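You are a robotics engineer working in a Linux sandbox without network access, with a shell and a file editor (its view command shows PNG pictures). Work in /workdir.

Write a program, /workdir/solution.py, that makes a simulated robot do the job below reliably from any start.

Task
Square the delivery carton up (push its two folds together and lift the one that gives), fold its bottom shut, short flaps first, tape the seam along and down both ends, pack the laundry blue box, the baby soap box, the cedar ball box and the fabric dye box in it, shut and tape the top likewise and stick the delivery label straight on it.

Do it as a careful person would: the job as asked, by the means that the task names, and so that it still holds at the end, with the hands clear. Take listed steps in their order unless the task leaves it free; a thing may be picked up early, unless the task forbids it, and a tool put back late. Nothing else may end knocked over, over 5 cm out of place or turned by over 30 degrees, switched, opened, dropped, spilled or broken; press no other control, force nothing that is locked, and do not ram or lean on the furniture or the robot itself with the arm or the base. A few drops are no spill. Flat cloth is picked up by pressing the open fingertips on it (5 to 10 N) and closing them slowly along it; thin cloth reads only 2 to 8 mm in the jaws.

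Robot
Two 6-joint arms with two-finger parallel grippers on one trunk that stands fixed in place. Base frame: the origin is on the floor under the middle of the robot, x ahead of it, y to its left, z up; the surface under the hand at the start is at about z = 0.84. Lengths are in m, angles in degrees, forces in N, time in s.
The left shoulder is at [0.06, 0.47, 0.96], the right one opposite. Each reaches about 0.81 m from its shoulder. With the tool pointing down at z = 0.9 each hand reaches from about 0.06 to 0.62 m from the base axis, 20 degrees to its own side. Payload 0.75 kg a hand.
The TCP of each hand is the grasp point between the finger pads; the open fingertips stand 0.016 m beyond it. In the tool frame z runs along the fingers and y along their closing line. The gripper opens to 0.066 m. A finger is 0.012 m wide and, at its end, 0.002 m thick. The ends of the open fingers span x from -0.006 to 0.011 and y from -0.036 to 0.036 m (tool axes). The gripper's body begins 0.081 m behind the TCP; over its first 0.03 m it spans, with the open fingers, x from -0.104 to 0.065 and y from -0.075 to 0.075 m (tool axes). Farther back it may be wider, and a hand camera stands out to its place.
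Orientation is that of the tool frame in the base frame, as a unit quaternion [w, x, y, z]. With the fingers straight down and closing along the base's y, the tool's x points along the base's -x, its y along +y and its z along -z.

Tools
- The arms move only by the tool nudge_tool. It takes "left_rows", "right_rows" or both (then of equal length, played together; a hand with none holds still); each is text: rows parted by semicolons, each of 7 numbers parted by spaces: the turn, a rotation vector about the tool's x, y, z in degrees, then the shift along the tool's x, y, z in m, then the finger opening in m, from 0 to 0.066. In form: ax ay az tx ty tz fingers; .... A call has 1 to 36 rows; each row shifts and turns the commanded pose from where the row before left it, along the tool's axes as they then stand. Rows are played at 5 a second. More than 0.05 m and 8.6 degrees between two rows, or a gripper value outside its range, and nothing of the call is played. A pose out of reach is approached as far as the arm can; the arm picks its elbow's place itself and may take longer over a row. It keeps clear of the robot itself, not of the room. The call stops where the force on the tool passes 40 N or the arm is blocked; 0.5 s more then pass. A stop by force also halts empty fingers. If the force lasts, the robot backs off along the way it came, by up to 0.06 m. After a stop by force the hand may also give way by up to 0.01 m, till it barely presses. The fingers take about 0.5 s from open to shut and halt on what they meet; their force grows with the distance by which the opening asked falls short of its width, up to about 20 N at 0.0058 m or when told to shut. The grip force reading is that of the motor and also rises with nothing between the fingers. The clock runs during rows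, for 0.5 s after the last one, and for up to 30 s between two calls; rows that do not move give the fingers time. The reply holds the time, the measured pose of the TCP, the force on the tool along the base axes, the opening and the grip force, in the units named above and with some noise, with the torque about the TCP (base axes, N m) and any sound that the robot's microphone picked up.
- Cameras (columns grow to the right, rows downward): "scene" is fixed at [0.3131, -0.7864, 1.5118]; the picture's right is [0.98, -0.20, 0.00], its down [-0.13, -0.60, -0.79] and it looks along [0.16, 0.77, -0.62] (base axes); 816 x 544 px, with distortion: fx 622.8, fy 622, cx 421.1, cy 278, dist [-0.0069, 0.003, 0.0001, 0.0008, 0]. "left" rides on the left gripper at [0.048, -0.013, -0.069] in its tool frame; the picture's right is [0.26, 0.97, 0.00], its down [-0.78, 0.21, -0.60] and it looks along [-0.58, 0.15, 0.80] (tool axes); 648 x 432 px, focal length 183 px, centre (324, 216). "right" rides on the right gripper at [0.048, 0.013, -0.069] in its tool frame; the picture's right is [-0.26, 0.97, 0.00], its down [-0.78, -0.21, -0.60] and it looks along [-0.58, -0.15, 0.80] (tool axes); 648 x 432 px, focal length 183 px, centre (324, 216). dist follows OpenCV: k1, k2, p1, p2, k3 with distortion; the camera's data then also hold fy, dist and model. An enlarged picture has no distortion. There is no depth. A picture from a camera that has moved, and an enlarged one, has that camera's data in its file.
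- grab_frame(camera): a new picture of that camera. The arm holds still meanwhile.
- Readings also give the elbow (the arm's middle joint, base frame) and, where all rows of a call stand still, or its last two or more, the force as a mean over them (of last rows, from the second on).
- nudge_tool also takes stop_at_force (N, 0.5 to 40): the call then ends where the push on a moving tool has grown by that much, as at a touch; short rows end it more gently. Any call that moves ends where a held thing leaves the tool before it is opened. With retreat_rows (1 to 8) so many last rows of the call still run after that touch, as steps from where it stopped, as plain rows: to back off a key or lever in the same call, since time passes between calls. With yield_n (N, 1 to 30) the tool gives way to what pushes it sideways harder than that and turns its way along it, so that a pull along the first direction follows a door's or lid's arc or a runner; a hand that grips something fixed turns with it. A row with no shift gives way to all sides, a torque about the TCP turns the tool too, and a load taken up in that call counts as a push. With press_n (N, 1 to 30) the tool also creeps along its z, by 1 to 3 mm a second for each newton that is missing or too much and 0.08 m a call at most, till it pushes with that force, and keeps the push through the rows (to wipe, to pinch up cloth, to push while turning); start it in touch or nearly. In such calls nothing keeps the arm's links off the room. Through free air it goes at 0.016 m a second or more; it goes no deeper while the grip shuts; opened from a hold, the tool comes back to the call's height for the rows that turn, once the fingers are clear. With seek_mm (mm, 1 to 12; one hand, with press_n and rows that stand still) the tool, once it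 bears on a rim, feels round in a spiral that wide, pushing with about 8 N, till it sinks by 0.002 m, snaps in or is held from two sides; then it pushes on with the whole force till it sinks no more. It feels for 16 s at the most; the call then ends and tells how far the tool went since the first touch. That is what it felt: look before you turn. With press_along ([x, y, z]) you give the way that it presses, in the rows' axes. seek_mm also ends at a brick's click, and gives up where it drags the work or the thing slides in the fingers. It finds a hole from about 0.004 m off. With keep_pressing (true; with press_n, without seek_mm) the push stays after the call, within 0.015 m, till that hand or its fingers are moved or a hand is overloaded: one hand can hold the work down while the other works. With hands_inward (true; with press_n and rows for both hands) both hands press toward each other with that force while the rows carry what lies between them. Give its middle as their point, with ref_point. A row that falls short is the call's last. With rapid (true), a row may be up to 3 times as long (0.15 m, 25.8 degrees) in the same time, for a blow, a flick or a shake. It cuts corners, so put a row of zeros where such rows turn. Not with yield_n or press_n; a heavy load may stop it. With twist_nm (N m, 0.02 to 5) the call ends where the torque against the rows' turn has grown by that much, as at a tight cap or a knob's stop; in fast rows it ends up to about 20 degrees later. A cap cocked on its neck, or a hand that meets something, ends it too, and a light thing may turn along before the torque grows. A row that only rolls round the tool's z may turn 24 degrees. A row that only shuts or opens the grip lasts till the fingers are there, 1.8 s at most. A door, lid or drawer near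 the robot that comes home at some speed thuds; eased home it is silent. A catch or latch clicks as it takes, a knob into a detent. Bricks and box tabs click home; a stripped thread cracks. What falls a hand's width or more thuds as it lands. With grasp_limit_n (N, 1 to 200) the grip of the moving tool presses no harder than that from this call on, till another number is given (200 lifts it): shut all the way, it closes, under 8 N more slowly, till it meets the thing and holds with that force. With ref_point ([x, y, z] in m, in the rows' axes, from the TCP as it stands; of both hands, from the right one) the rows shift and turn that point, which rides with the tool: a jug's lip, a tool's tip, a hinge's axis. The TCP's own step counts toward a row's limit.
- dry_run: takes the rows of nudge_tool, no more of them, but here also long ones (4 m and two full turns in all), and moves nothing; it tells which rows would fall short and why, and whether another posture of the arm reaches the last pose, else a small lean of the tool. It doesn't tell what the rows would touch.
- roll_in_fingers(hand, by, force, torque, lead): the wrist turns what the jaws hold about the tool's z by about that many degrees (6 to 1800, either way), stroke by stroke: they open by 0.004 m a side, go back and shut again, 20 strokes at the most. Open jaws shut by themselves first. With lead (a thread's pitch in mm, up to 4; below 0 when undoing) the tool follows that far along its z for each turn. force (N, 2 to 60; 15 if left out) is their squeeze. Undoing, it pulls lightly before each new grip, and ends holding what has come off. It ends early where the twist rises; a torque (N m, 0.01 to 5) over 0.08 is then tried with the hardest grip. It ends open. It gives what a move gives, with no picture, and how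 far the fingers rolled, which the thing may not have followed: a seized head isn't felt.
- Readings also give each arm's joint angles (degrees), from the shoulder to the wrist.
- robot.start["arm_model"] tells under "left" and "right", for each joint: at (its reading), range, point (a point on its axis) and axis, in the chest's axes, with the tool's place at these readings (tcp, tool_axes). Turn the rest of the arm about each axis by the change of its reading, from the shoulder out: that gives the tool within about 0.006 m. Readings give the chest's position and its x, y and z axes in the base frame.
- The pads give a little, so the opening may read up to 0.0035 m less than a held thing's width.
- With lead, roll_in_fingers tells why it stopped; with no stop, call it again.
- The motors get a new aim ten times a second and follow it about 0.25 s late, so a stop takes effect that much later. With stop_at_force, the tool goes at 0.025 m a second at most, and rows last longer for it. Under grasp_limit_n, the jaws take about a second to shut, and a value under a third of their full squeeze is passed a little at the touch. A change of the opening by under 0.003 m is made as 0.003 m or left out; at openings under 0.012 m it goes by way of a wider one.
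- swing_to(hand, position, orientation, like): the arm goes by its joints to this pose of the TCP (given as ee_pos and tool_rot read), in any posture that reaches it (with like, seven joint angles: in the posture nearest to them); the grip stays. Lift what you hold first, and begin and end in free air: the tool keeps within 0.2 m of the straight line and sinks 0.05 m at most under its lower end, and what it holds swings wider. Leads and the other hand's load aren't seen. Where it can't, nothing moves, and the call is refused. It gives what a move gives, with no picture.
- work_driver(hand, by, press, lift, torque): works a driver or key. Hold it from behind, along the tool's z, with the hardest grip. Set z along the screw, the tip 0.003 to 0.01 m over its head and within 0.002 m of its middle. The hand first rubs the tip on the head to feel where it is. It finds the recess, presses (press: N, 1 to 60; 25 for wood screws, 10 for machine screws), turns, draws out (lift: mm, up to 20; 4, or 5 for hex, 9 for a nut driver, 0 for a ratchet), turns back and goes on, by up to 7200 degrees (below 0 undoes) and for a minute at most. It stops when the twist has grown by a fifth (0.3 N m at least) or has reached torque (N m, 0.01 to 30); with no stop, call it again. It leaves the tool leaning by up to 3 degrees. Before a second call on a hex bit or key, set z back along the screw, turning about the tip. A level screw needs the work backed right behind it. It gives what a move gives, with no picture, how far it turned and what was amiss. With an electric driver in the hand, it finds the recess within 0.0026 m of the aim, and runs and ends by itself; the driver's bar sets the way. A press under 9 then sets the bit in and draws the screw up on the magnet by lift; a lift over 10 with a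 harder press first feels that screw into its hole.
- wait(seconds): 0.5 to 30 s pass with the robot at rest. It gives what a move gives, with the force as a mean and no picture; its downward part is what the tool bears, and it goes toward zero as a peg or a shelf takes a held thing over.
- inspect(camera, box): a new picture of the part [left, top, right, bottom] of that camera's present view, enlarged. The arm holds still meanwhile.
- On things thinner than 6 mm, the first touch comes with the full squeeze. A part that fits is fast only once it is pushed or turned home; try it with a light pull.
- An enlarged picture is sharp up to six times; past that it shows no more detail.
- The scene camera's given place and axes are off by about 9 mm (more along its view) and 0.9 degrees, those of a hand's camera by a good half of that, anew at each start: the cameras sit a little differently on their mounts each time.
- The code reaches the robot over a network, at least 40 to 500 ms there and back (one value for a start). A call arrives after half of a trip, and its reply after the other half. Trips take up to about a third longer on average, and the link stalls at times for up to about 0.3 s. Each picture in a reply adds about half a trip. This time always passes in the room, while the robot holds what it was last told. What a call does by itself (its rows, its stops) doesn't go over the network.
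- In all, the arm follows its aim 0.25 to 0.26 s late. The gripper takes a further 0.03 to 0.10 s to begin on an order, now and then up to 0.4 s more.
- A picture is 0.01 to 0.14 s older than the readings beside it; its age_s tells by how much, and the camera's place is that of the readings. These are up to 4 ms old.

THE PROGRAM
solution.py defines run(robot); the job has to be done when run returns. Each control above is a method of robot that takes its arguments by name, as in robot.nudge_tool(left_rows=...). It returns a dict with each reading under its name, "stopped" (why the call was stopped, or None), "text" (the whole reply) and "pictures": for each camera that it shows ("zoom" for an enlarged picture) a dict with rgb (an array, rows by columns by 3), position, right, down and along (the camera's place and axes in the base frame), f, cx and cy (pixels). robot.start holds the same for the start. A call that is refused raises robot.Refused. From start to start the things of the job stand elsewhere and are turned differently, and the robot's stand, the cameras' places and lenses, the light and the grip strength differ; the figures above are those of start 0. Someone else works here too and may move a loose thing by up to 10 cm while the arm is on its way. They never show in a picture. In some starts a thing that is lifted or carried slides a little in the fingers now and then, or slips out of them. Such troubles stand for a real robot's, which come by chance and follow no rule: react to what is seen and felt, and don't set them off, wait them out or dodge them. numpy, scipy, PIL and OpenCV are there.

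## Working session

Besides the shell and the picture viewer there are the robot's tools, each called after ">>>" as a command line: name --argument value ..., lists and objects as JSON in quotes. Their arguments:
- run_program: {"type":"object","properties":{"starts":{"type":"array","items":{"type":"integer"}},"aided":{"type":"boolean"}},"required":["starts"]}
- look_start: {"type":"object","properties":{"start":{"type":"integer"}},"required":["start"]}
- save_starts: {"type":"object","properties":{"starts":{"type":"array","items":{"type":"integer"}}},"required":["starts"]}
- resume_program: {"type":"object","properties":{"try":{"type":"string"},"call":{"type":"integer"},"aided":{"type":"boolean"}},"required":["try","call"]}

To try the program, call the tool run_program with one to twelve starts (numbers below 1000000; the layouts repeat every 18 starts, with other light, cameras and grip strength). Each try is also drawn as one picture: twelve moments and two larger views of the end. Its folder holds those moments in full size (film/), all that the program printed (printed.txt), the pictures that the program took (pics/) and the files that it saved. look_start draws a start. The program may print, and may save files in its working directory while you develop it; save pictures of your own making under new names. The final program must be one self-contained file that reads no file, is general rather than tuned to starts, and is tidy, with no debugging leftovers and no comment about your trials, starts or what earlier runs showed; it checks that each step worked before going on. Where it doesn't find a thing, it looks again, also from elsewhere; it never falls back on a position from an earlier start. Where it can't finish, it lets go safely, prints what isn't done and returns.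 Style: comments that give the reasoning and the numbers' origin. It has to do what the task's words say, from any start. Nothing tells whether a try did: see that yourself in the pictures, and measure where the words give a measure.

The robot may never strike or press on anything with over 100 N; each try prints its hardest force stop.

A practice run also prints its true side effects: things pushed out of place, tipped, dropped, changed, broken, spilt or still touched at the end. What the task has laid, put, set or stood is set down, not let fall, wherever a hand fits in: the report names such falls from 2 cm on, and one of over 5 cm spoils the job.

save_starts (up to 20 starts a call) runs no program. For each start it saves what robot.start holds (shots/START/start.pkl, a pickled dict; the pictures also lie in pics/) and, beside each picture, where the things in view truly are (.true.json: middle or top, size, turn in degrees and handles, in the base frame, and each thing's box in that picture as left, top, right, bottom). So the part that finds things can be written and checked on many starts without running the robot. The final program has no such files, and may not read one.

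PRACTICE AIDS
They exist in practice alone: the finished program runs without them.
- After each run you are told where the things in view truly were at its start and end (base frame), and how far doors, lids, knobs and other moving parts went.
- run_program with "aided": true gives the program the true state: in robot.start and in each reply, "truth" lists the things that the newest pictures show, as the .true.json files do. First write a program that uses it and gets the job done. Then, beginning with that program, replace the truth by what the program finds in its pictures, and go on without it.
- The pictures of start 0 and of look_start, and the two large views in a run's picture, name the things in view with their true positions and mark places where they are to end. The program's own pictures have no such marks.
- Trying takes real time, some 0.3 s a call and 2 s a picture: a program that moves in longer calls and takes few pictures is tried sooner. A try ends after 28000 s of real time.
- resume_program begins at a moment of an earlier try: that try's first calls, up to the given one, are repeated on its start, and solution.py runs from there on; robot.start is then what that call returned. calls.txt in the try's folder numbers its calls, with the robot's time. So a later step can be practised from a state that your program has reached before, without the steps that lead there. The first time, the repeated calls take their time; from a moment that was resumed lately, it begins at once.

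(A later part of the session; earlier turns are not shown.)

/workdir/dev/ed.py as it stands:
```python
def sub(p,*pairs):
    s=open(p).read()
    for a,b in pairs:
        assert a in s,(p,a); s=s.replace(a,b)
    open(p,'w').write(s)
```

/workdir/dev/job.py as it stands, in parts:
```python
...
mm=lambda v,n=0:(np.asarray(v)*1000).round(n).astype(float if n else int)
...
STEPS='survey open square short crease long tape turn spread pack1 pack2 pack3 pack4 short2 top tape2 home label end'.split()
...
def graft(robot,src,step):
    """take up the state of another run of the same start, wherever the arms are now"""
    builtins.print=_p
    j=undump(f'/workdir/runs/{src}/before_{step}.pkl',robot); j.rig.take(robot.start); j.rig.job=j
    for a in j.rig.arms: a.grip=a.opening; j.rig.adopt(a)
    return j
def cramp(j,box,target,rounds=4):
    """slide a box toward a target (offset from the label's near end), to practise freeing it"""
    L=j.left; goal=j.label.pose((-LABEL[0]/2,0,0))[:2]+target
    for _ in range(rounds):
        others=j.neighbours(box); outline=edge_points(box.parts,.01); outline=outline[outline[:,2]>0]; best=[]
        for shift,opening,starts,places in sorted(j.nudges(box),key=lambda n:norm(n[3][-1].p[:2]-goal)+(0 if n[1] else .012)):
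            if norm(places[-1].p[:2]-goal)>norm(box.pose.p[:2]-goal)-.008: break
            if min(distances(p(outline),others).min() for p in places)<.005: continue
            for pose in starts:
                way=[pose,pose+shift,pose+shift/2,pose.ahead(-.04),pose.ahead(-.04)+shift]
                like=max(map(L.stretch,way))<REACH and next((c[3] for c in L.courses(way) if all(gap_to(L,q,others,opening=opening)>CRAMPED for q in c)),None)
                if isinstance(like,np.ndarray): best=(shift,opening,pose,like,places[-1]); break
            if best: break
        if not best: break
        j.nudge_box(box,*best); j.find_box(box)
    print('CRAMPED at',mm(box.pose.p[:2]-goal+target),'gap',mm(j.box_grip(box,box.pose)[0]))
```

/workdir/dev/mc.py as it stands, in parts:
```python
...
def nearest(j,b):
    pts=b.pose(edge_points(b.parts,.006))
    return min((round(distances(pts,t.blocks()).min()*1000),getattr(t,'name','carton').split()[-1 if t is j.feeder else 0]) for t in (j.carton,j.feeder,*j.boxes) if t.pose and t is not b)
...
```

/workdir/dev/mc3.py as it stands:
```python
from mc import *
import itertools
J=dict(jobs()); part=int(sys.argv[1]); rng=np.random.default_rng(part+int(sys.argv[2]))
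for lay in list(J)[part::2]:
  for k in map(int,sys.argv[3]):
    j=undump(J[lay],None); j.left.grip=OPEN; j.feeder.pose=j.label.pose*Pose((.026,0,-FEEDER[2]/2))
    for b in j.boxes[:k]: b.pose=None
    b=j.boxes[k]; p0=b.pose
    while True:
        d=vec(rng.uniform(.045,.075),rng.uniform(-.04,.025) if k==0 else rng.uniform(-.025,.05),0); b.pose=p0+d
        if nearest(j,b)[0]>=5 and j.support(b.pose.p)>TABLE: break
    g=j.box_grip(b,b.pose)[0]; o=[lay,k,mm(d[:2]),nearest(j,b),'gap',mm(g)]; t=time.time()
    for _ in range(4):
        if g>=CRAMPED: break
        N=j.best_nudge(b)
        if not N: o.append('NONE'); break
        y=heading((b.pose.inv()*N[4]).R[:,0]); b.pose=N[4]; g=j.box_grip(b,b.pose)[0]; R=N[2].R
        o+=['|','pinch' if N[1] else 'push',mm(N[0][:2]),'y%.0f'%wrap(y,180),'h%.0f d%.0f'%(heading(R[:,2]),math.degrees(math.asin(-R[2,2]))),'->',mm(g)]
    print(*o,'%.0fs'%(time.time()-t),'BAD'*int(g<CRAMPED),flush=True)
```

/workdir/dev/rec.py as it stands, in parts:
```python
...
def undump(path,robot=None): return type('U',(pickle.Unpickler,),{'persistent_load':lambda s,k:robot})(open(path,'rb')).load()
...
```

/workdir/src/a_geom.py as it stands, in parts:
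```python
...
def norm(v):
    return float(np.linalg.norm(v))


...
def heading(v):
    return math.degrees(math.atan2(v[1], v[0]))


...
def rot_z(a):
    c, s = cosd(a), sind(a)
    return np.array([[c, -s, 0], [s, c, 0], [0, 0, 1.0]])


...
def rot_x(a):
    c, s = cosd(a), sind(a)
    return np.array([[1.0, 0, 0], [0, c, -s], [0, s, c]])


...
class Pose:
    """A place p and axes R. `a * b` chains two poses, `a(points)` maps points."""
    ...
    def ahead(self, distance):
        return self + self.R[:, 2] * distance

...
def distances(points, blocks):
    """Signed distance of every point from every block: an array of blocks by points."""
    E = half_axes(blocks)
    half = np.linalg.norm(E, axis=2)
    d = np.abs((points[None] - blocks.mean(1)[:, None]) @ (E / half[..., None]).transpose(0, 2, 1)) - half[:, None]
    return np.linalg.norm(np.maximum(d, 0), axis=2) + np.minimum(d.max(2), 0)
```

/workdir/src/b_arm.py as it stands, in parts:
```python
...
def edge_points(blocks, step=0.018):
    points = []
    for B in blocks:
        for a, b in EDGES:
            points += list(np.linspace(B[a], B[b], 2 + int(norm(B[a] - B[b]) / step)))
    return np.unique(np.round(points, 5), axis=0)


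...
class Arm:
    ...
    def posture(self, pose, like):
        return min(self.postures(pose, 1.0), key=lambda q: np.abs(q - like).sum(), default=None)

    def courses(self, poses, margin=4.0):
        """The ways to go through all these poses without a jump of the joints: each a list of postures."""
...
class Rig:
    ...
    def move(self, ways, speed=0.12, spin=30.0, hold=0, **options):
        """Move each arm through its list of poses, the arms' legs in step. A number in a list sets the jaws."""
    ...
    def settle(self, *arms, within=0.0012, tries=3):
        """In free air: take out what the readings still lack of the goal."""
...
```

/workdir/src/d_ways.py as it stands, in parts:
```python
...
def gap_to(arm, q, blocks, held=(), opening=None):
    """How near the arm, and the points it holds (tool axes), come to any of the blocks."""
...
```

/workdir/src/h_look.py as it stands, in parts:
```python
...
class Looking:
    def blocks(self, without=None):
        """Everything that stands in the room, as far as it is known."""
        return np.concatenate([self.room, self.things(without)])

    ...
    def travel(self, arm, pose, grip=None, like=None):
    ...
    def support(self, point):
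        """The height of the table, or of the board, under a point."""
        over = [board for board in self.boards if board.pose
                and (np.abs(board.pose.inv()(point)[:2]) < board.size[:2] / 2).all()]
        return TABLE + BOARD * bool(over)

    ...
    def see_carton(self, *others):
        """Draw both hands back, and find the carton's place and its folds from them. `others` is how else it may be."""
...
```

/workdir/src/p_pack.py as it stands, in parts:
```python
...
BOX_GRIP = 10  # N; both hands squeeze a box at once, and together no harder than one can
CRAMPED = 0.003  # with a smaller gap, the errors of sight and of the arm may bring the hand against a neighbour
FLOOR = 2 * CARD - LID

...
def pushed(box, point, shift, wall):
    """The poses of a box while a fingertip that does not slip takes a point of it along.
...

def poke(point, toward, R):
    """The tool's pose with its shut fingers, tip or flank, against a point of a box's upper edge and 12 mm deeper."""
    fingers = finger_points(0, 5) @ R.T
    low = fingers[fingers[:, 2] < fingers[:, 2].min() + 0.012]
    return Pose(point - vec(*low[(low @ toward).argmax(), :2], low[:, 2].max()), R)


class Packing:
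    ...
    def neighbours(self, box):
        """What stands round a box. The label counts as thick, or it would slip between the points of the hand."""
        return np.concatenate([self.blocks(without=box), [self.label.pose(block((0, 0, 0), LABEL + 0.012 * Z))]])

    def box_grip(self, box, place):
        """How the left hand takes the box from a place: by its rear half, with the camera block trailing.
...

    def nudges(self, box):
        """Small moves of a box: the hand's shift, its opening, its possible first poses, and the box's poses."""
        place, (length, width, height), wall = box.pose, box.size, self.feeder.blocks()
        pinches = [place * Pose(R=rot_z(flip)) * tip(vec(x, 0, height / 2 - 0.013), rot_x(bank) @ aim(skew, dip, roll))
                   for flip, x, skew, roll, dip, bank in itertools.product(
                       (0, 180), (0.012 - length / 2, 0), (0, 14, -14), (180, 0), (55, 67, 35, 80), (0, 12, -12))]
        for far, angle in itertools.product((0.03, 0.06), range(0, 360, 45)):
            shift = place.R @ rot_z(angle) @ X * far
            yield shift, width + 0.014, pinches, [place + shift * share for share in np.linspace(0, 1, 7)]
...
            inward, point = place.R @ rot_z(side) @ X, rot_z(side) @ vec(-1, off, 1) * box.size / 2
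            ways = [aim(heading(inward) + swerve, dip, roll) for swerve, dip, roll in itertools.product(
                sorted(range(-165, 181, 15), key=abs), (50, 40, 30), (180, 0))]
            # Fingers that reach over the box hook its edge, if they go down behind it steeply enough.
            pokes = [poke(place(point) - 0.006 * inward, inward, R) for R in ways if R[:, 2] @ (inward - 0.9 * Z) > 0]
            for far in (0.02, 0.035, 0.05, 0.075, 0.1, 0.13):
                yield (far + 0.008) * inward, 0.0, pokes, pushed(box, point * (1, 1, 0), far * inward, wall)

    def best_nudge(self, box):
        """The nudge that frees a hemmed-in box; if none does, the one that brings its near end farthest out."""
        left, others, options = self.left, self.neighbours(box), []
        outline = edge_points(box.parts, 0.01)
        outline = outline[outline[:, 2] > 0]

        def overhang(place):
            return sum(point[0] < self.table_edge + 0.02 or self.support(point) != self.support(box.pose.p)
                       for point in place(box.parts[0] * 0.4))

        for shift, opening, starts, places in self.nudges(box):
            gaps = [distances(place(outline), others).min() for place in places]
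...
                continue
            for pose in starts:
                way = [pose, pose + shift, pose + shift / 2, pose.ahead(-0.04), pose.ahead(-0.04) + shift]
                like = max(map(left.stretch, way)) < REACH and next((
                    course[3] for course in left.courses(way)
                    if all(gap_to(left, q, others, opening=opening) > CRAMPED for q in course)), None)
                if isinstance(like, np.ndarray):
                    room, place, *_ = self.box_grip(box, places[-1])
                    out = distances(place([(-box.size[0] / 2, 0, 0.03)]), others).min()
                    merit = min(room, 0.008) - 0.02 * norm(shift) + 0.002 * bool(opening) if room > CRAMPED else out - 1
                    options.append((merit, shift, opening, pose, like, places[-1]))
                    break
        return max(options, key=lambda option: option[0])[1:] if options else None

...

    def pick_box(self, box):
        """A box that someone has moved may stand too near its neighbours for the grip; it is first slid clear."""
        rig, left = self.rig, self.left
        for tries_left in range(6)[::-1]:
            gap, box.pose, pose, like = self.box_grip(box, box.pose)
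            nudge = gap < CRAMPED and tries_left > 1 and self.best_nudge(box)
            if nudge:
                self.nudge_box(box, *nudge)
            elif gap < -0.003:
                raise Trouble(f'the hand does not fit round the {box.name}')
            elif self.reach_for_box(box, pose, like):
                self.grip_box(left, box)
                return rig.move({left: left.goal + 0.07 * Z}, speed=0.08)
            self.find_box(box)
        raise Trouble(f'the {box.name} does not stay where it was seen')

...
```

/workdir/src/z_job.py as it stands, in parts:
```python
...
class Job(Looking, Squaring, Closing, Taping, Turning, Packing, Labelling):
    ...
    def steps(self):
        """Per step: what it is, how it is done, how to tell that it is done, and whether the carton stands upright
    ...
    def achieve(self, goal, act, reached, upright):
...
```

View /tmp/m.png

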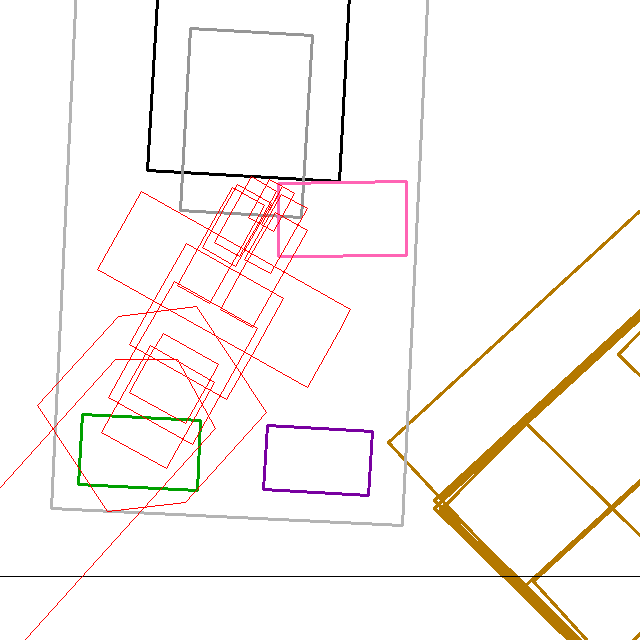

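```bash
cd /workdir; python3 - <<'E'
import sys; sys.path.insert(0,'dev')
from ed import sub
s=open('src/p_pack.py').read()
a=s.index("    def nudges(self, box):"); b=s.index("    def pick_box(self, box):")
s=s[:a]+'''    def nudges(self, box):
        """Small moves of a box: the hand's shift, its opening, its possible first poses, and the box's poses."""
        place, starts, wall = box.pose, pinches(box, box.pose), self.feeder.blocks()
        for far, angle in itertools.product((0.03, 0.06), range(0, 360, 45)):
            shift = place.R @ rot_z(angle) @ X * far
            yield shift, box.size[1] + PLAY, starts, [place + shift * share for share in np.linspace(0, 1, 7)]
        for side, off in itertools.product(range(0, 360, 90), (0, 0.35, -0.35, 0.7, -0.7)):
            inward, point = place.R @ rot_z(side) @ X, rot_z(side) @ vec(-1, off, 1) * box.size / 2
            ways = [aim(heading(inward) + swerve, dip, roll) for swerve, dip, roll in itertools.product(
                sorted(range(-165, 181, 15), key=abs), (50, 42, 33), (180, 0))]
            # Fingers that reach over the box hook its edge, if they go down behind it steeply enough.
            starts = [poke(place(point) - 0.006 * inward, inward, R) for R in ways if R[:, 2] @ (inward - 0.9 * Z) > 0]
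            for far in (0.025, 0.05, 0.08, 0.11, 0.14):
                yield (far + 0.008) * inward, 0.0, starts, pushed(box, point * (1, 1, 0), far * inward, wall)

    def roomiest(self, starts, shift, opening, others):
        """Of some first poses for a nudge, the one that leaves room enough, or most: that gap, itself, its posture."""
        left, best = self.left, (-1, None, None)
        for pose in starts:
            way = [pose.ahead(-0.03), pose.ahead(-0.03) + shift, *(pose + shift * share / 3 for share in range(4))]
            for course in left.courses(way)[:1] if max(map(left.stretch, way)) < REACH else ():
                if all(gap_to(left, q, others, opening=opening) > best[0] for q in course[::-1]):
                    best = min(gap_to(left, q, others, opening=opening) for q in course), pose, course[0]
            if best[0] > CRAMPED:
                break
        return best

    def best_nudge(self, box):
        """The nudge that frees a hemmed-in box; else one after which it can be pinched; else the farthest out."""
        others, outline, options = self.neighbours(box), edge_points(box.parts, 0.01), []
        outline = outline[outline[:, 2] > 0]

        def overhang(place):
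            return sum(point[0] < self.table_edge + 0.02 or self.support(point) != self.support(box.pose.p)
                       for point in place(box.parts[0] * 0.4))

        for shift, opening, starts, places in self.nudges(box):
            gaps = [distances(place(outline), others).min() for place in places]
            if min(gaps) < min(gaps[0], 0) or overhang(places[-1]) > overhang(box.pose):
                continue
            gap, pose, like = self.roomiest(starts, shift, opening, others)
            if gap > 0:
                room, place, *_ = self.box_grip(box, places[-1])
                if room > CRAMPED:
                    merit = min(room, 0.008) - 0.02 * norm(shift) + 0.002 * bool(opening)
                else:
                    pinch = self.roomiest(pinches(box, place), 0 * X, box.size[1] + PLAY, others)[0]
                    out = distances(place([(-box.size[0] / 2, 0, 0.03)]), others).min()
                    merit = out / 10 - (0.01 if pinch > CRAMPED else 1)
                options.append((merit + 5 * min(gap, CRAMPED), shift, opening, pose, like, places[-1]))
        return max(options, key=lambda option: option[0])[1:] if options else None

    def nudge_box(self, box, shift, opening, pose, like, place):
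        rig, left = self.rig, self.left
        self.travel(left, pose.ahead(-0.03), opening, like)
        rig.move({left: pose.ahead(-0.018)}, speed=0.06)
        rig.settle(left)
        rig.move({left: pose}, speed=0.04)
        if opening:
            rig.move({left: 0.0}, hold=5, grasp_limit_n=BOX_GRIP)
        rig.move({left: [pose + shift, opening, pose.ahead(-0.03) + shift]}, speed=0.04)
        box.pose = place

'''+s[b:]
s=s.replace('''def poke(''','''def pinches(box, place):
    """The tool's poses with its fingertips astride the top of a box, at an end or in the middle."""
    return [place * Pose(R=rot_z(flip)) * tip(vec(x, 0, box.size[2] / 2 - 0.013), rot_x(bank) @ aim(skew, dip, roll))
            for flip, x, skew, roll, dip, bank in itertools.product(
                (0, 180), (0.012 - box.size[0] / 2, 0), (0, 14, -14), (180, 0), (55, 67, 35, 80), (0, 12, -12))]


def poke(''')
s=s.replace("FLOOR = 2","PLAY = 0.014  # for a pinch the jaws open only this much wider than the box\nFLOOR = 2")
s=s.replace("and 12 mm deeper","and 10 mm deeper").replace("fingers[:, 2].min() + 0.012]","fingers[:, 2].min() + 0.01]")
open('src/p_pack.py','w').write(s)
sub('dev/mc3.py',("rng.uniform(.045,.075)","rng.uniform(.052,.075)"),("nearest(j,b)[0]>=5","nearest(j,b)[0]>=2"),("rng.uniform(-.025,.05)","rng.uniform(-.025,.035)"))
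s=open('dev/job.py').read(); a=s.index("            for pose in starts:\n                way=[pose,pose+shift"); b=s.index("        if not best: break\n        j.nudge_box")
s=s[:a]+"            g,pose,like=j.roomiest(starts,shift,opening,others)\n            if g>CRAMPED: best=(shift,opening,pose,like,places[-1]); break\n"+s[b:]
open('dev/job.py','w').write(s)
E
python3 dev/build.py |head -1; cd dev; cat > /tmp/one.py <<'E'
import sys; sys.path.insert(0,'/workdir/dev')
from td import *
j=undump('/workdir/runs/144_start3004/trouble_039.pkl',None); b=j.boxes[1]; b.pose=Pose(vec(.4902,.0678,.868),rot_z(-89.4)); t=time.time()
for _ in range(3):
    N=j.best_nudge(b); b.pose=N[4]; g=j.box_grip(b,b.pose)[0]; print(mm(N[0]),N[1],heading(N[2].R[:,2]),heading(b.pose.R[:,0]),mm(g),time.time()-t)
    if g>CRAMPED: break
E
python3 /tmp/one.py; (for s in 0 1; do timeout 480 python3 mc3.py $s 2 1 > /tmp/mc_$s.txt 2>&1 & done; wait); cat /tmp/mc_0.txt /tmp/mc_1.txt | cut -c1-220
```

```text
2669 lines; 0 over 120
[-1 58  0] 0.0 -29.400000000000002 -81.77693421960943 -5 9.849969863891602
[-30  -4   0] 0.06 -67.77693421960943 -81.77693421960943 4 20.751007080078125
0 1 [58 -7] (10, 'feeder') gap -7 | push [ -3 148] y-16 h-44 d50 -> 2 | pinch [-29   8] y-0 h-105 d55 -> 11 24s 
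2 1 [66 19] (3, 'feeder') gap -15 | push [  2 118] y-5 h-1 d42 -> 2 | pinch [-30   3] y0 h-96 d55 -> 9 19s 
4 1 [ 56 -22] (10, 'feeder') gap -10 NONE 1s BAD
6 1 [58 14] (9, 'feeder') gap -9 | pinch [-60  -1] y0 h35 d73 -> 11 14s 
8 1 [ 65 -16] (3, 'feeder') gap -15 | push [ -1 118] y-1 h-45 d50 -> -6 | pinch [-30   0] y0 h-77 d55 -> 9 24s 
10 1 [62 15] (6, 'feeder') gap -12 | push [ -1 148] y-21 h15 d50 -> 3 | pinch [-27 -13] y0 h-94 d53 -> 11 21s 
12 1 [62 13] (5, 'feeder') gap -12 | push [  1 148] y-19 h-30 d50 -> 3 14s 
14 1 [ 61 -14] (6, 'feeder') gap -11 | push [ -1 -33] y0 h-46 d42 -> -11 | push [33 -1] y26 h-46 d42 -> -11 NONE 6s BAD
16 1 [60  6] (6, 'feeder') gap -10 | push [  5 118] y-10 h-48 d50 -> 2 | pinch [-29   7] y0 h-103 d55 -> 11 27s 
1 1 [ 54 -11] (13, 'feeder') gap -5 | push [-33   1] y-12 h-17 d50 -> -4 | pinch [-58  15] y0 h-60 d76 -> 5 26s 
3 1 [54  1] (14, 'feeder') gap -5 | pinch [-43  42] y0 h41 d74 -> 8 15s 
5 1 [ 63 -15] (4, 'feeder') gap -14 | push [-58   0] y0 h-0 d50 -> 6 13s 
7 1 [61  6] (7, 'feeder') gap -11 | push [  1 148] y-17 h-46 d50 -> 4 13s 
9 1 [62 10] (5, 'feeder') gap -11 | push [  1 148] y-17 h-30 d42 -> 4 13s 
11 1 [59 14] (9, 'feeder') gap -9 | push [  2 148] y-26 h-1 d50 -> 5 15s 
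13 1 [52 33] (16, 'feeder') gap -4 | pinch [-42  43] y0 h-70 d31 -> 11 15s 
15 1 [59 -6] (8, 'feeder') gap -9 | pinch [-60  -1] y0 h35 d73 -> 6 16s 
17 1 [63 21] (5, 'feeder') gap -13 | push [  1 118] y-9 h-31 d42 -> 2 | pinch [-30   5] y0 h-100 d55 -> 11 25s 
```

```bash
cd /workdir; cat > solution.py <<'E'
import sys; sys.path.insert(0,'/workdir/dev')
from job import *
def run(robot):
    j=graft(robot,'134_start3004','pack2'); j.verbose=True; j.troubles=0; j.patience=1
    j.feeder.pose=j.label.pose*Pose((.026,0,-FEEDER[2]/2))
    j.see_carton()
    try:
      j.achieve(*j.steps()[STEPS.index('pack2')-1])
      for k,t in ((2,(-.002,0.01)),(3,(-.0,-.05))):
        cramp(j,j.boxes[k],vec(*t),6)
        j.achieve(*j.steps()[STEPS.index('pack%d'%(k+1))-1])
    except SystemError: pass
    print('done',robot._n)
E
```

```text
(no output)
```

>>> resume_program --try "133_start3004" --call 404 --aided true

```text
start 3004: the program ran to its end; ended at 1047 s after 258 calls; force stops 1, the hardest at 40 N; side effects: none; picture: runs/145_start3004/film.png
truly, at the start (base frame, m): delivery carton middle [0.445, -0.115, 0.842], turned -90.0 degrees; laundry blue box middle [0.432, 0.196, 0.869], turned -92.0 degrees; delivery carton inside top [0.4, -0.115, 0.918], turned -90.0 degrees; baby soap box middle [0.427, 0.086, 0.868], turned -92.0 degrees; cedar ball box middle [0.347, 0.199, 0.87], turned -92.0 degrees; fabric dye box middle [0.342, 0.089, 0.867], turned -92.0 degrees; delivery label middle [0.554, 0.136, 0.926], turned -92.0 degrees; delivery carton left bottom flap middle [0.36, -0.08, 0.848], turned to 0.0 degrees (shut 90.0, open 0.0); delivery carton front bottom flap middle [0.356, -0.115, 0.842], turned to 0.0 degrees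 (shut 90.0, open 0.0); delivery carton left wall middle [0.445, -0.08, 0.848], turned to 2.0 degrees (shut 90.0, open 0.0); delivery carton back bottom flap middle [0.356, -0.265, 0.851], turned to 0.0 degrees (shut 90.0, open 0.0); delivery carton back wall middle [0.445, -0.265, 0.851], turned to 178.0 degrees (shut 90.0, open 0.0); delivery carton left top flap middle [0.53, -0.08, 0.848], turned to 0.0 degrees (shut 90.0, open 0.0); delivery carton front top flap middle [0.534, -0.115, 0.842], turned to 0.0 degrees (shut 90.0, open 0.0); goods board middle [0.474, 0.139, 0.845], turned -92.0 degrees; delivery carton back top flap middle [0.534, -0.265, 0.851], turned to 0.0 degrees (shut 90.0, open 0.0)
truly, at the end (base frame, m): delivery carton middle [0.283, -0.177, 0.892], turned 133.0 degrees; laundry blue box middle [0.331, -0.066, 0.865], turned -51.0 degrees; baby soap box middle [0.396, -0.135, 0.87], turned 136.0 degrees; fabric dye box middle [0.34, -0.183, 0.863], turned 131.0 degrees; delivery label middle [0.57, 0.146, 0.926], turned -104.0 degrees; delivery carton right top flap middle [0.261, -0.041, 0.977], turned to 1.1 degrees (shut 90.0, open 0.0); delivery carton front top flap middle [0.267, -0.192, 0.974], turned to -36.0 degrees (shut 90.0, open 0.0); delivery carton back top flap middle [0.408, -0.05, 0.973], turned to -39.4 degrees (shut 90.0, open 0.0); delivery carton left top flap middle [0.413, -0.203, 0.977], turned to 1.1 degrees (shut 90.0, open 0.0); delivery carton right wall middle [0.26, -0.04, 0.892], turned to 87.4 degrees (shut 90.0, open 0.0); delivery carton back wall middle [0.391, -0.067, 0.892], turned to 92.6 degrees (shut 90.0, open 0.0); delivery carton right bottom flap middle [0.287, -0.067, 0.846], turned to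 90.0 degrees (shut 90.0, open 0.0); delivery carton left wall middle [0.414, -0.203, 0.892], turned to 87.4 degrees (shut 90.0, open 0.0); delivery carton back bottom flap middle [0.363, -0.093, 0.842], turned to 90.0 degrees (shut 90.0, open 0.0); delivery carton left bottom flap middle [0.386, -0.177, 0.846], turned to 89.9 degrees (shut 90.0, open 0.0); goods board middle [0.475, 0.138, 0.845], turned -92.0 degrees
truly, parts that move: delivery carton left bottom flap turns from 90 (shut) to 0 (open) degrees: 0 at the start, 0 to 91.6 on the way, 89.9 at the end; delivery carton front bottom flap turns from 90 (shut) to 0 (open) degrees: 0 at the start, 0 to 90.3 on the way, 90.3 at the end; delivery carton left wall turns from 90 (shut) to 0 (open) degrees: 2 at the start, 2 to 87.4 on the way, 87.4 at the end; delivery carton back bottom flap turns from 90 (shut) to 0 (open) degrees: 0 at the start, 0 to 90.1 on the way, 90 at the end; delivery carton back wall turns from 90 (shut) to 0 (open) degrees: 178 at the start, 92.6 to 178 on the way, 92.6 at the end; delivery carton left top flap turns from 90 (shut) to 0 (open) degrees: 0 at the start, 0 to 1.1 on the way, 1.1 at the end; delivery carton front top flap turns from 90 (shut) to 0 (open) degrees: 0 at the start, -36 to 0 on the way, -36 at the end; delivery carton back top flap turns from 90 (shut) to 0 (open) degrees: 0 at the start, -39.4 to 0 on the way, -39.4 at the end
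```

```bash
cd /workdir; cat runs/145_start3004/log.txt | awk '!(/^\[[0-9]+\] see (baby|cedar|fabric) 0/ && $1==p){print}{p=$1}'; tail -5 runs/145_start3004/printed.txt
```

```text
[9] see carton 0.78 [334 -127 892] s 133 sh 87 [-38 2 -36 2] err [0.9 0.1 -0.7] -0.2 -0.2 [2 1 0 1]
[12] see baby 0.00 err [-63.3 11.2 -0. ] yaw -3.2
[15] see baby 0.94 err [1.3 -0.2 0. ] yaw -0.1
nudge [0 58 0] 0.0 h-30 d50 to [484 116 868] -82
[29] see baby 0.68 err [17.1 -15.5 0. ] yaw -89.2
nudge [-60 -4 0] 0.06 h-13 d53 to [443 89 868] 3
! pack the baby soap box: a move was stopped: stopped in row 1 (left hand): the force on the tool passed its limit at 40 N (the readings are from after the stop); the commanded pose is now the measured one
 at call 39 move:308 < nudge_box:156 < nudge_box:56 < pick_box:167 < pack:285 < <lambda>:40 < attempt:82
[47] see carton 0.78 [333 -126 892] s 133 sh 87 [-38 2 -36 2] err [0.1 0.5 -0.6] -0.0 -0.4 [2 1 0 0]
! pack the baby soap box: not yet
nudge [-40 -45 0] 0.06 h-46 d74 to [463 48 868] 3
[62] see baby 0.44 err [26.1 -20.5 -6. ] yaw -88.8 tilt 90
nudge [-24 18 0] 0.048 h-53 d51 to [443 93 874] -82
[77] see baby 0.94 err [-0.4 0.7 0. ] yaw 0.9 tilt 90
[79] see baby 1.00 err [-1.1 0.1 0.3] yaw 0.3 tilt 90
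[81] see baby 1.00 err [-1.4 0. 0.4] yaw 0.5 tilt 90
[92] see baby held 0.82 err [-0.3 -0. -0. ] yaw -0.6 tilt 90
[96] see baby held 0.81 err [-0.7 -1.6 -0.1] yaw -0.1 tilt 90
[101] see baby held 0.75 err [-0.4 -1.6 0.1] yaw 0.5 tilt 89
[109] see carton 0.86 [332 -128 892] s 133 sh 87 [-40 3 -36 -1] err [-0.6 -1.5 -0.2] 0.2 -0.2 [0 2 0 -2]
[111] see baby held 0.48 err [1.1 0.6 -0.5] yaw 0.3 tilt 72
packed baby soap box 1.3786764705882353
[124] see carton 0.75 [333 -126 892] s 133 sh 87 [-38 2 -36 1] err [0.5 0.4 -0.5] -0.0 -0.4 [2 1 0 0]
nudge [148 -7 0] 0.0 h-3 d50 to [484 187 870] 87
[136] see cedar 0.95 err [-1.3 -0.6 0.1] yaw -0.2
nudge [-7 -58 0] 0.0 h-97 d50 to [486 135 870] 92
[146] see cedar 0.94 err [-0.5 -0.4 0. ] yaw 0.1
CRAMPED at [-12 -1] gap -7
nudge [-41 43 0] 0.057999999999999996 h-70 d31 to [440 174 870] -91
[158] see cedar 0.94 err [-0.9 -0.8 0. ] yaw 0.1
[160] see cedar 0.98 err [-0.7 -0.7 0.1] yaw -0.2
[162] see cedar 1.00 err [-0.9 -0.5 0.2] yaw -0.2
[170] see cedar held 0.81 err [-0.3 0.5 -0.3] yaw 0.0 tilt 10
[178] see carton 0.74 [333 -128 892] s 133 sh 87 [-39 2 -36 -2] err [-0.3 -1.5 -0.3] 0.2 -0.1 [0 1 0 -3]
[180] see cedar held 0.65 err [0. 0.7 0.2] yaw 0.0 tilt 17
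packed cedar ball box 0.7524570024570025
[193] see carton 0.77 [333 -126 892] s 133 sh 87 [-38 2 -36 1] err [0.5 0.4 -0.5] -0.1 -0.3 [2 1 0 0]
nudge [148 -9 0] 0.0 h-18 d33 to [479 75 867] 87
[206] see fabric 0.91 err [0. -0.2 -0.1] yaw 0.7
CRAMPED at [-14 -50] gap -4
nudge [-28 -11 0] 0.054 h-47 d31 to [452 70 867] -69
[220] see fabric 0.89 err [0.1 0. -0.1] yaw -0.1
[222] see fabric 0.98 err [0.1 -0.7 -0.1] yaw -0.3
[225] see fabric 0.93 err [-0.3 -0.4 -0. ] yaw -0.6
[233] see fabric held 0.87 err [-0.5 1.3 -0.1] yaw -0.0 tilt 10
[241] see carton 0.83 [333 -128 892] s 133 sh 87 [-39 2 -36 -1] err [-0.2 -1.5 -0.3] 0.2 0.1 [0 1 0 -2]
[243] see fabric held 0.97 err [1.1 0.6 -0.4] yaw -0.4 tilt 18
packed fabric dye box 0.8143939393939394
[259] see carton 0.75 [334 -126 892] s 133 sh 87 [-37 2 -36 1] err [0.9 0.5 -0.6] -0.0 -0.3 [2 1 0 0]
done 259
```

```bash
cd /workdir; ls runs/145_start3004/looks | head -8; ls runs/145_start3004/pics | sed -n 1,30p | tr '\n' ' '; sed -n 1,224p src/e_see.py
```

```text
009_carton.pkl
012_baby_soap_box.pkl
015_baby_soap_box.pkl
029_baby_soap_box.pkl
047_carton.pkl
062_baby_soap_box.pkl
077_baby_soap_box.pkl
079_baby_soap_box.pkl
450_left.json 450_left.png 454_left.json 454_left.png 457_right.json 457_right.png 458_scene.json 458_scene.png 461_left.json 461_left.png 463_left.json 463_left.png 464_scene.json 464_scene.png 477_left.json 477_left.png 478_scene.json 478_scene.png 493_left.json 493_left.png 495_right.json 495_right.png 496_scene.json 496_scene.png 510_left.json 510_left.png 511_scene.json 511_scene.png 525_left.json 525_left.png from d_ways import *
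# ---------------------------------------------------------------- pictures

# Colours as log(red/green) and log(blue/green), measured in pictures: the ends of the stretch that each takes up from
# light to shade, and how far it scatters. Then its least and most brightness; the table's white reads 180 to 255.
COLOURS = {
    'card': ((0.11, -0.22), (0.2, -0.33), 0.085, 22, 240),
    'tan': ((0.12, -0.25), (0.12, -0.25), 0.14, 60, 270),  # card, before a camera's cast and exposure are known
    'tape': ((0.29, -0.47), (0.43, -0.95), 0.12, 20, 240),
    'red': ((0.55, 0.02), (1.25, -0.12), 0.17, 20, 240),
    'blue': ((-0.33, 0.45), (-0.9, 0.85), 0.17, 20, 240),
    'pink': ((0.22, 0.16), (0.7, 0.42), 0.1, 30, 255),
    'green': ((-0.3, -0.25), (-0.8, -0.8), 0.15, 20, 240),
    'purple': ((0.17, 0.38), (0.45, 0.85), 0.12, 20, 255),
    'grey': ((-0.1, 0.09), (-0.12, 0.13), 0.075, 40, 150),
    'white': ((-0.02, 0.01), (-0.02, 0.02), 0.09, 140, 300),
    'dark': ((0, 0), (0, 0), 1.0, 1, 70),
    'glare': ((0, 0), (0, 0), 1.0, 145, 400),
}
GLOSSY = {colour for _, colour, _ in GOODS}
CARD_TINT = vec(0.125, 0, -0.24)  # how card reads in a camera without a cast
CARD_BLUE = 90, 130  # its blue in a camera that is well exposed: the one colour of it that never saturates


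def nudged(change, about):
    """The small motion given as a shift in mm and a turn in degrees about a point."""
    return Pose(change[:3] / 1000).turned(change[3:], about + change[:3] / 1000) if change.any() else Pose()


class View:
    """A picture, where its camera truly was, and what of the robot stood in its way."""

    def __init__(self, picture, rig, camera):
        self.camera, self.arm = camera, {arm.name: arm for arm in rig.arms}.get(camera)
        self.rig, self.states = rig, {arm: (arm.read, arm.opening) for arm in rig.arms}
        self.told = Pose(picture['position'], np.column_stack([picture[key] for key in ('right', 'down', 'along')]))
        if self.arm:
            self.told = self.arm.forward(self.arm.read, self.arm.drawn).inv() * self.told
        self.focal = vec(picture['f'], picture.get('fy', picture['f']))
        self.centre, self.lens = vec(picture['cx'], picture['cy']) - 0.5, picture.get('dist')
        self.raw = cv2.GaussianBlur(picture['rgb'].astype(np.float32), (0, 0), 0.7)
        self.size = vec(*self.raw.shape[1::-1])
        self.update()

    def placed(self, mount, error=None, base=None):
        """The camera's pose, if it sits off by `mount`, and its arm stands at `base` and reads short by `error`."""
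        pose = nudged(mount, self.told.p) * self.told
        return self.arm.forward(self.states[self.arm][0] + error, base) * pose if self.arm else pose

    def update(self):
        """Work out colours, pose and hidden parts from the calibration as it now stands."""
        gains = np.float32(self.rig.tints[self.camera])
        self.ceiling = 255 * gains.min()
        self.rgb = np.minimum(self.raw * gains, self.ceiling)  # what is overexposed stays white
        self.pose = self.placed(self.arm.mount, self.arm.error) if self.arm else self.placed(self.rig.mount)
        self.hidden = np.concatenate([arm.solid(read + arm.error, opening)[-6 if arm is self.arm else 0:]
                                      for arm, (read, opening) in self.states.items()])

    def pixels(self, points, pose=None):
        pose = pose or self.pose
        seen = (points - pose.p) @ pose.R
        flat = seen[..., :2] / np.maximum(seen[..., 2:], 1e-3)
        if self.lens is not None:
            (k1, k2, p1, p2, k3), r = self.lens, np.minimum((flat * flat).sum(-1, keepdims=True), 2)
            flat = flat * (1 + r * (k1 + r * (k2 + r * k3)) + 2 * (flat @ vec(p2, p1))[..., None]) + r * vec(p2, p1)
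        return self.centre + self.focal * flat

    def inside(self, pixels):
        return ((pixels > 3) & (pixels < self.size - 4)).all(-1)

    def sees(self, points, blocks=()):
        hidden = np.concatenate([self.hidden, blocks]) if len(blocks) else self.hidden
        return self.inside(self.pixels(points)) & ~ray_hits(self.pose.p, points, hidden, 0.99)

    def sample(self, pixels, image=None):
        flat = pixels.reshape(-1, pixels.shape[-2], 2).astype(np.float32)
        image = self.rgb if image is None else image
        values = cv2.remap(image, flat, None, cv2.INTER_LINEAR, borderMode=cv2.BORDER_REPLICATE)
        return values.reshape(pixels.shape[:-1] + values.shape[2:])

    def likeness(self, rgb, names):
        """From 0 to 1: how much colours of this picture look like one of those named."""
        log = np.log(rgb + 4)
        chroma, bright = log[..., ::2] - log[..., 1:2], rgb.mean(-1)
        # Red or blue that is overexposed is truly stronger than it reads; the less so, the whiter the colour is.
        leeway = (rgb[..., ::2] > 0.96 * self.ceiling) * 0.6 * np.ptp(log, axis=-1, keepdims=True)
        best = 0
        for name in names:
            start, end, scatter, darkest, brightest = COLOURS[name]
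            way = vec(*end) - start
            off = chroma - start
            off = off - np.clip(off @ way / (way @ way + 1e-9), 0, 1)[..., None] * way
            off = off + np.clip(-off, 0, leeway)
            lit = np.clip((bright / darkest - 0.8) / 0.3, 0, 1) * np.clip((1.1 - bright / brightest) / 0.2, 0, 1)
            best = np.maximum(best, lit / (1 + ((off * off).sum(-1) / scatter ** 2) ** 2))
        return best

    def shows(self, points, names, blocks=()):
        """The likeness at some points in the room; 0 where they are hidden."""
        return self.likeness(self.sample(self.pixels(points)), names) * self.sees(points, blocks)


class Outline:
    """Points along the outline of some blocks as a camera sees it, each with the way out of it in the picture."""

    def __init__(self, view, blocks, others=(), step=0.008):
        ends = np.array([(8 * i + a, 8 * i + b) for i in range(len(blocks)) for a, b in EDGES])
        corners = blocks.reshape(-1, 3)
        counts = (np.linalg.norm(corners[ends[:, 0]] - corners[ends[:, 1]], axis=1) / step + 0.3).astype(int)
        self.ends = np.repeat(ends, counts, 0)
        self.share = np.concatenate([(np.arange(n) + 0.5) / n for n in counts if n])[:, None]
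        points, along = self.on(blocks), corners[self.ends[:, 1]] - corners[self.ends[:, 0]]
        eye = view.pose.p
        out = np.cross(along, points - eye)
        out /= np.linalg.norm(out, axis=1, keepdims=True) + 1e-12
        inward = ray_hits(eye, points + out * 0.0003, blocks)
        keep = inward != ray_hits(eye, points - out * 0.0003, blocks)
        out[inward] *= -1
        keep[keep] = ~ray_hits(eye, (points + out * 0.006)[keep], blocks)
        # Edges that are seen end on, or one behind the other, must not count many times over.
        first = np.unique(view.pixels(points[keep]) // 2.5, axis=0, return_index=True)[1]
        keep[keep] = np.isin(np.arange(keep.sum()), first)
        self.whole = keep.sum()
        for margin in (-0.003, 0.003):
            keep[keep] = view.sees((points + out * margin)[keep], others)
        self.view, self.points, self.out = view, points[keep], out[keep]
        self.ends, self.share = self.ends[keep], self.share[keep]
        at = view.pixels(self.points)
        normal = (view.pixels(self.points + along[keep] * 0.001) - at)[:, ::-1] * (1, -1)
        normal /= np.linalg.norm(normal, axis=1, keepdims=True) + 1e-12
        across = ((view.pixels(self.points + self.out * 0.001) - at) * normal).sum(1)
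        self.at, self.normal, self.scale = at, normal * np.sign(across)[:, None], np.abs(across) + 1e-3  # px a mm

    def on(self, blocks):
        corners = blocks.reshape(-1, 3)
        return corners[self.ends[:, 0]] * (1 - self.share) + corners[self.ends[:, 1]] * self.share

    def match(self, colours, reach):
        """Look up to `reach` mm across the outline for where the colour ends. Sets `edge` and `found`."""
        if not len(self.at):
            self.edge, self.found = self.at, np.zeros(0, bool)
            return self
        limit = np.clip(reach * self.scale, 2, 40)[:, None]
        steps = np.arange(-math.ceil(limit.max()) - 4, math.ceil(limit.max()) + 4.1, 0.5)
        line = self.at[:, None] + self.normal[:, None] * steps[:, None]
        rgb = sum(self.view.sample(line + (self.normal[:, ::-1] * (k, -k))[:, None]) for k in (-1.5, 0, 1.5)) / 3
        # Where glare has bleached a glossy thing, its edge still shows against what is darker.
        choices = [colours, colours + ['glare']] if colours[0] in GLOSSY else [colours]
        like = gaussian_filter1d([self.view.likeness(rgb, names) for names in choices], 1.5)
        drop = (like[..., 4:-12] - like[..., 12:-4]).max(0)
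        best = (drop * (1 - 0.3 * np.abs(steps[8:-8]) / limit) * (np.abs(steps[8:-8]) <= limit)).argmax(1)
        rows = np.arange(len(best))
        # The edge itself is where the colour is halfway between those on either side.
        near = rgb[rows[:, None], best[:, None] + np.arange(3, 14)]
        near = near - near[:, -2:].mean(1, keepdims=True)
        change = near[:, :2].mean(1, keepdims=True)
        share = (near * change).sum(2) / ((change ** 2).sum(2) + 1e-9)
        offset = steps[best + 8] - 2.75 + 0.5 * np.clip(share, 0, 1).sum(1)
        self.edge, self.found = self.at + self.normal * offset[:, None], drop[rows, best] > 0.4
        return self

    def misses(self, points, pose=None):
        """How many pixels the found edges lie outside these points."""
        return ((self.edge - self.view.pixels(points, pose)) * self.normal).sum(1)[self.found]


def solve(misses, values, spread, prior, tolerance):
    """Least squares that outliers pull little at. `misses` gives pixels; `spread` is how sure the prior is."""
    for _ in range(3):
        now = misses(values)
        slopes = np.array([(misses(values + step) - now) * 100 for step in np.diag(spread / 100)]).T
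        # Neighbouring points of an outline err alike, so each counts as if it were good to 1.5 px only.
        weight = 1 / (1 + (now / tolerance) ** 2) / max(1.5, tolerance) ** 2
        firmness = slopes.T * weight @ slopes + np.eye(len(values))
        values = values - spread * np.linalg.solve(firmness, slopes.T @ (weight * now) + (values - prior) / spread)
    return values


def fit(views, shape, prior, spread, colours, others=(), reaches=(14, 8, 4, 3), step=0.008):
    """Find the values for which the blocks `shape(values)` have the outline that the views show.

    Returns them, and the share of the visible outline that lies on an edge of the right colour."""
    count = len(prior)
    # Each camera may still be a little off: by 1 mm on a hand, and by 2.5 mm over the scene.
    spread = np.r_[spread, np.repeat([0.001 if view.arm else 0.0025 for view in views], 3)]
    prior = values = np.r_[prior, np.zeros(3 * len(views))]
    for reach in reaches:
        blocks = shape(values[:count])
        outlines = [Outline(view, blocks, others, step).match(colours, reach) for view in views]

        def misses(values):
            blocks = shape(values[:count])
            return np.concatenate([outline.misses(outline.on(blocks) + shift)
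                                   for outline, shift in zip(outlines, values[count:].reshape(-1, 3))])

        values = solve(misses, values, spread, prior, max(0.6, reach / 6))
    return values[:count], (np.abs(misses(values)) < 1.3).sum() / max(sum(len(o.at) for o in outlines), 25)


def sweep_for(views, blocks, colours, reach, turns, others=(), step=0.008):
    """For each turn, the motion on the table that brings the blocks' outline best onto their colour; best first."""
    middle = blocks.mean((0, 1))
    line = np.arange(-round(reach / step), round(reach / step) + 1) * step
    shifts = np.array([(x, y, 0) for x in line for y in line])
    maps = [cv2.GaussianBlur(view.likeness(view.rgb, colours).astype(np.float32), (0, 0), 1.5) for view in views]
    found = []
    for angle in turns:
        motion, score = Pose().turned(angle * Z, middle), -0.1 * np.linalg.norm(shifts, axis=1)
        for view, image in zip(views, maps):
            outline = Outline(view, motion(blocks), others, step * 2)
            for side in (-1, 1) if len(outline.at) > 3 else ():
                at = view.pixels(outline.points + side * outline.out * step * 0.8 + shifts[:, None])
                score = score - side * (view.sample(at, image) * view.inside(at)).sum(1) / outline.whole
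        found.append((score.max(), motion + shifts[score.argmax()]))
    return [motion for _, motion in sorted(found, key=lambda pair: -pair[0])]


def spot(views, colours, corner, far_corner, height, size):
    """Where, at that height between two corners, a patch of about that size has most of the colours."""
    xs, ys = (np.arange(a, b, 0.008) for a, b in zip(corner, far_corner))
    points = np.array([(x, y, height) for x in xs for y in ys])
    total, count = sum(view.shows(points, colours) for view in views), 1.0 + sum(view.sees(points) for view in views)
    score = cv2.blur((total / count).reshape(len(xs), len(ys)), (round(size / 0.008),) * 2)
    return points[score.argmax()]
```

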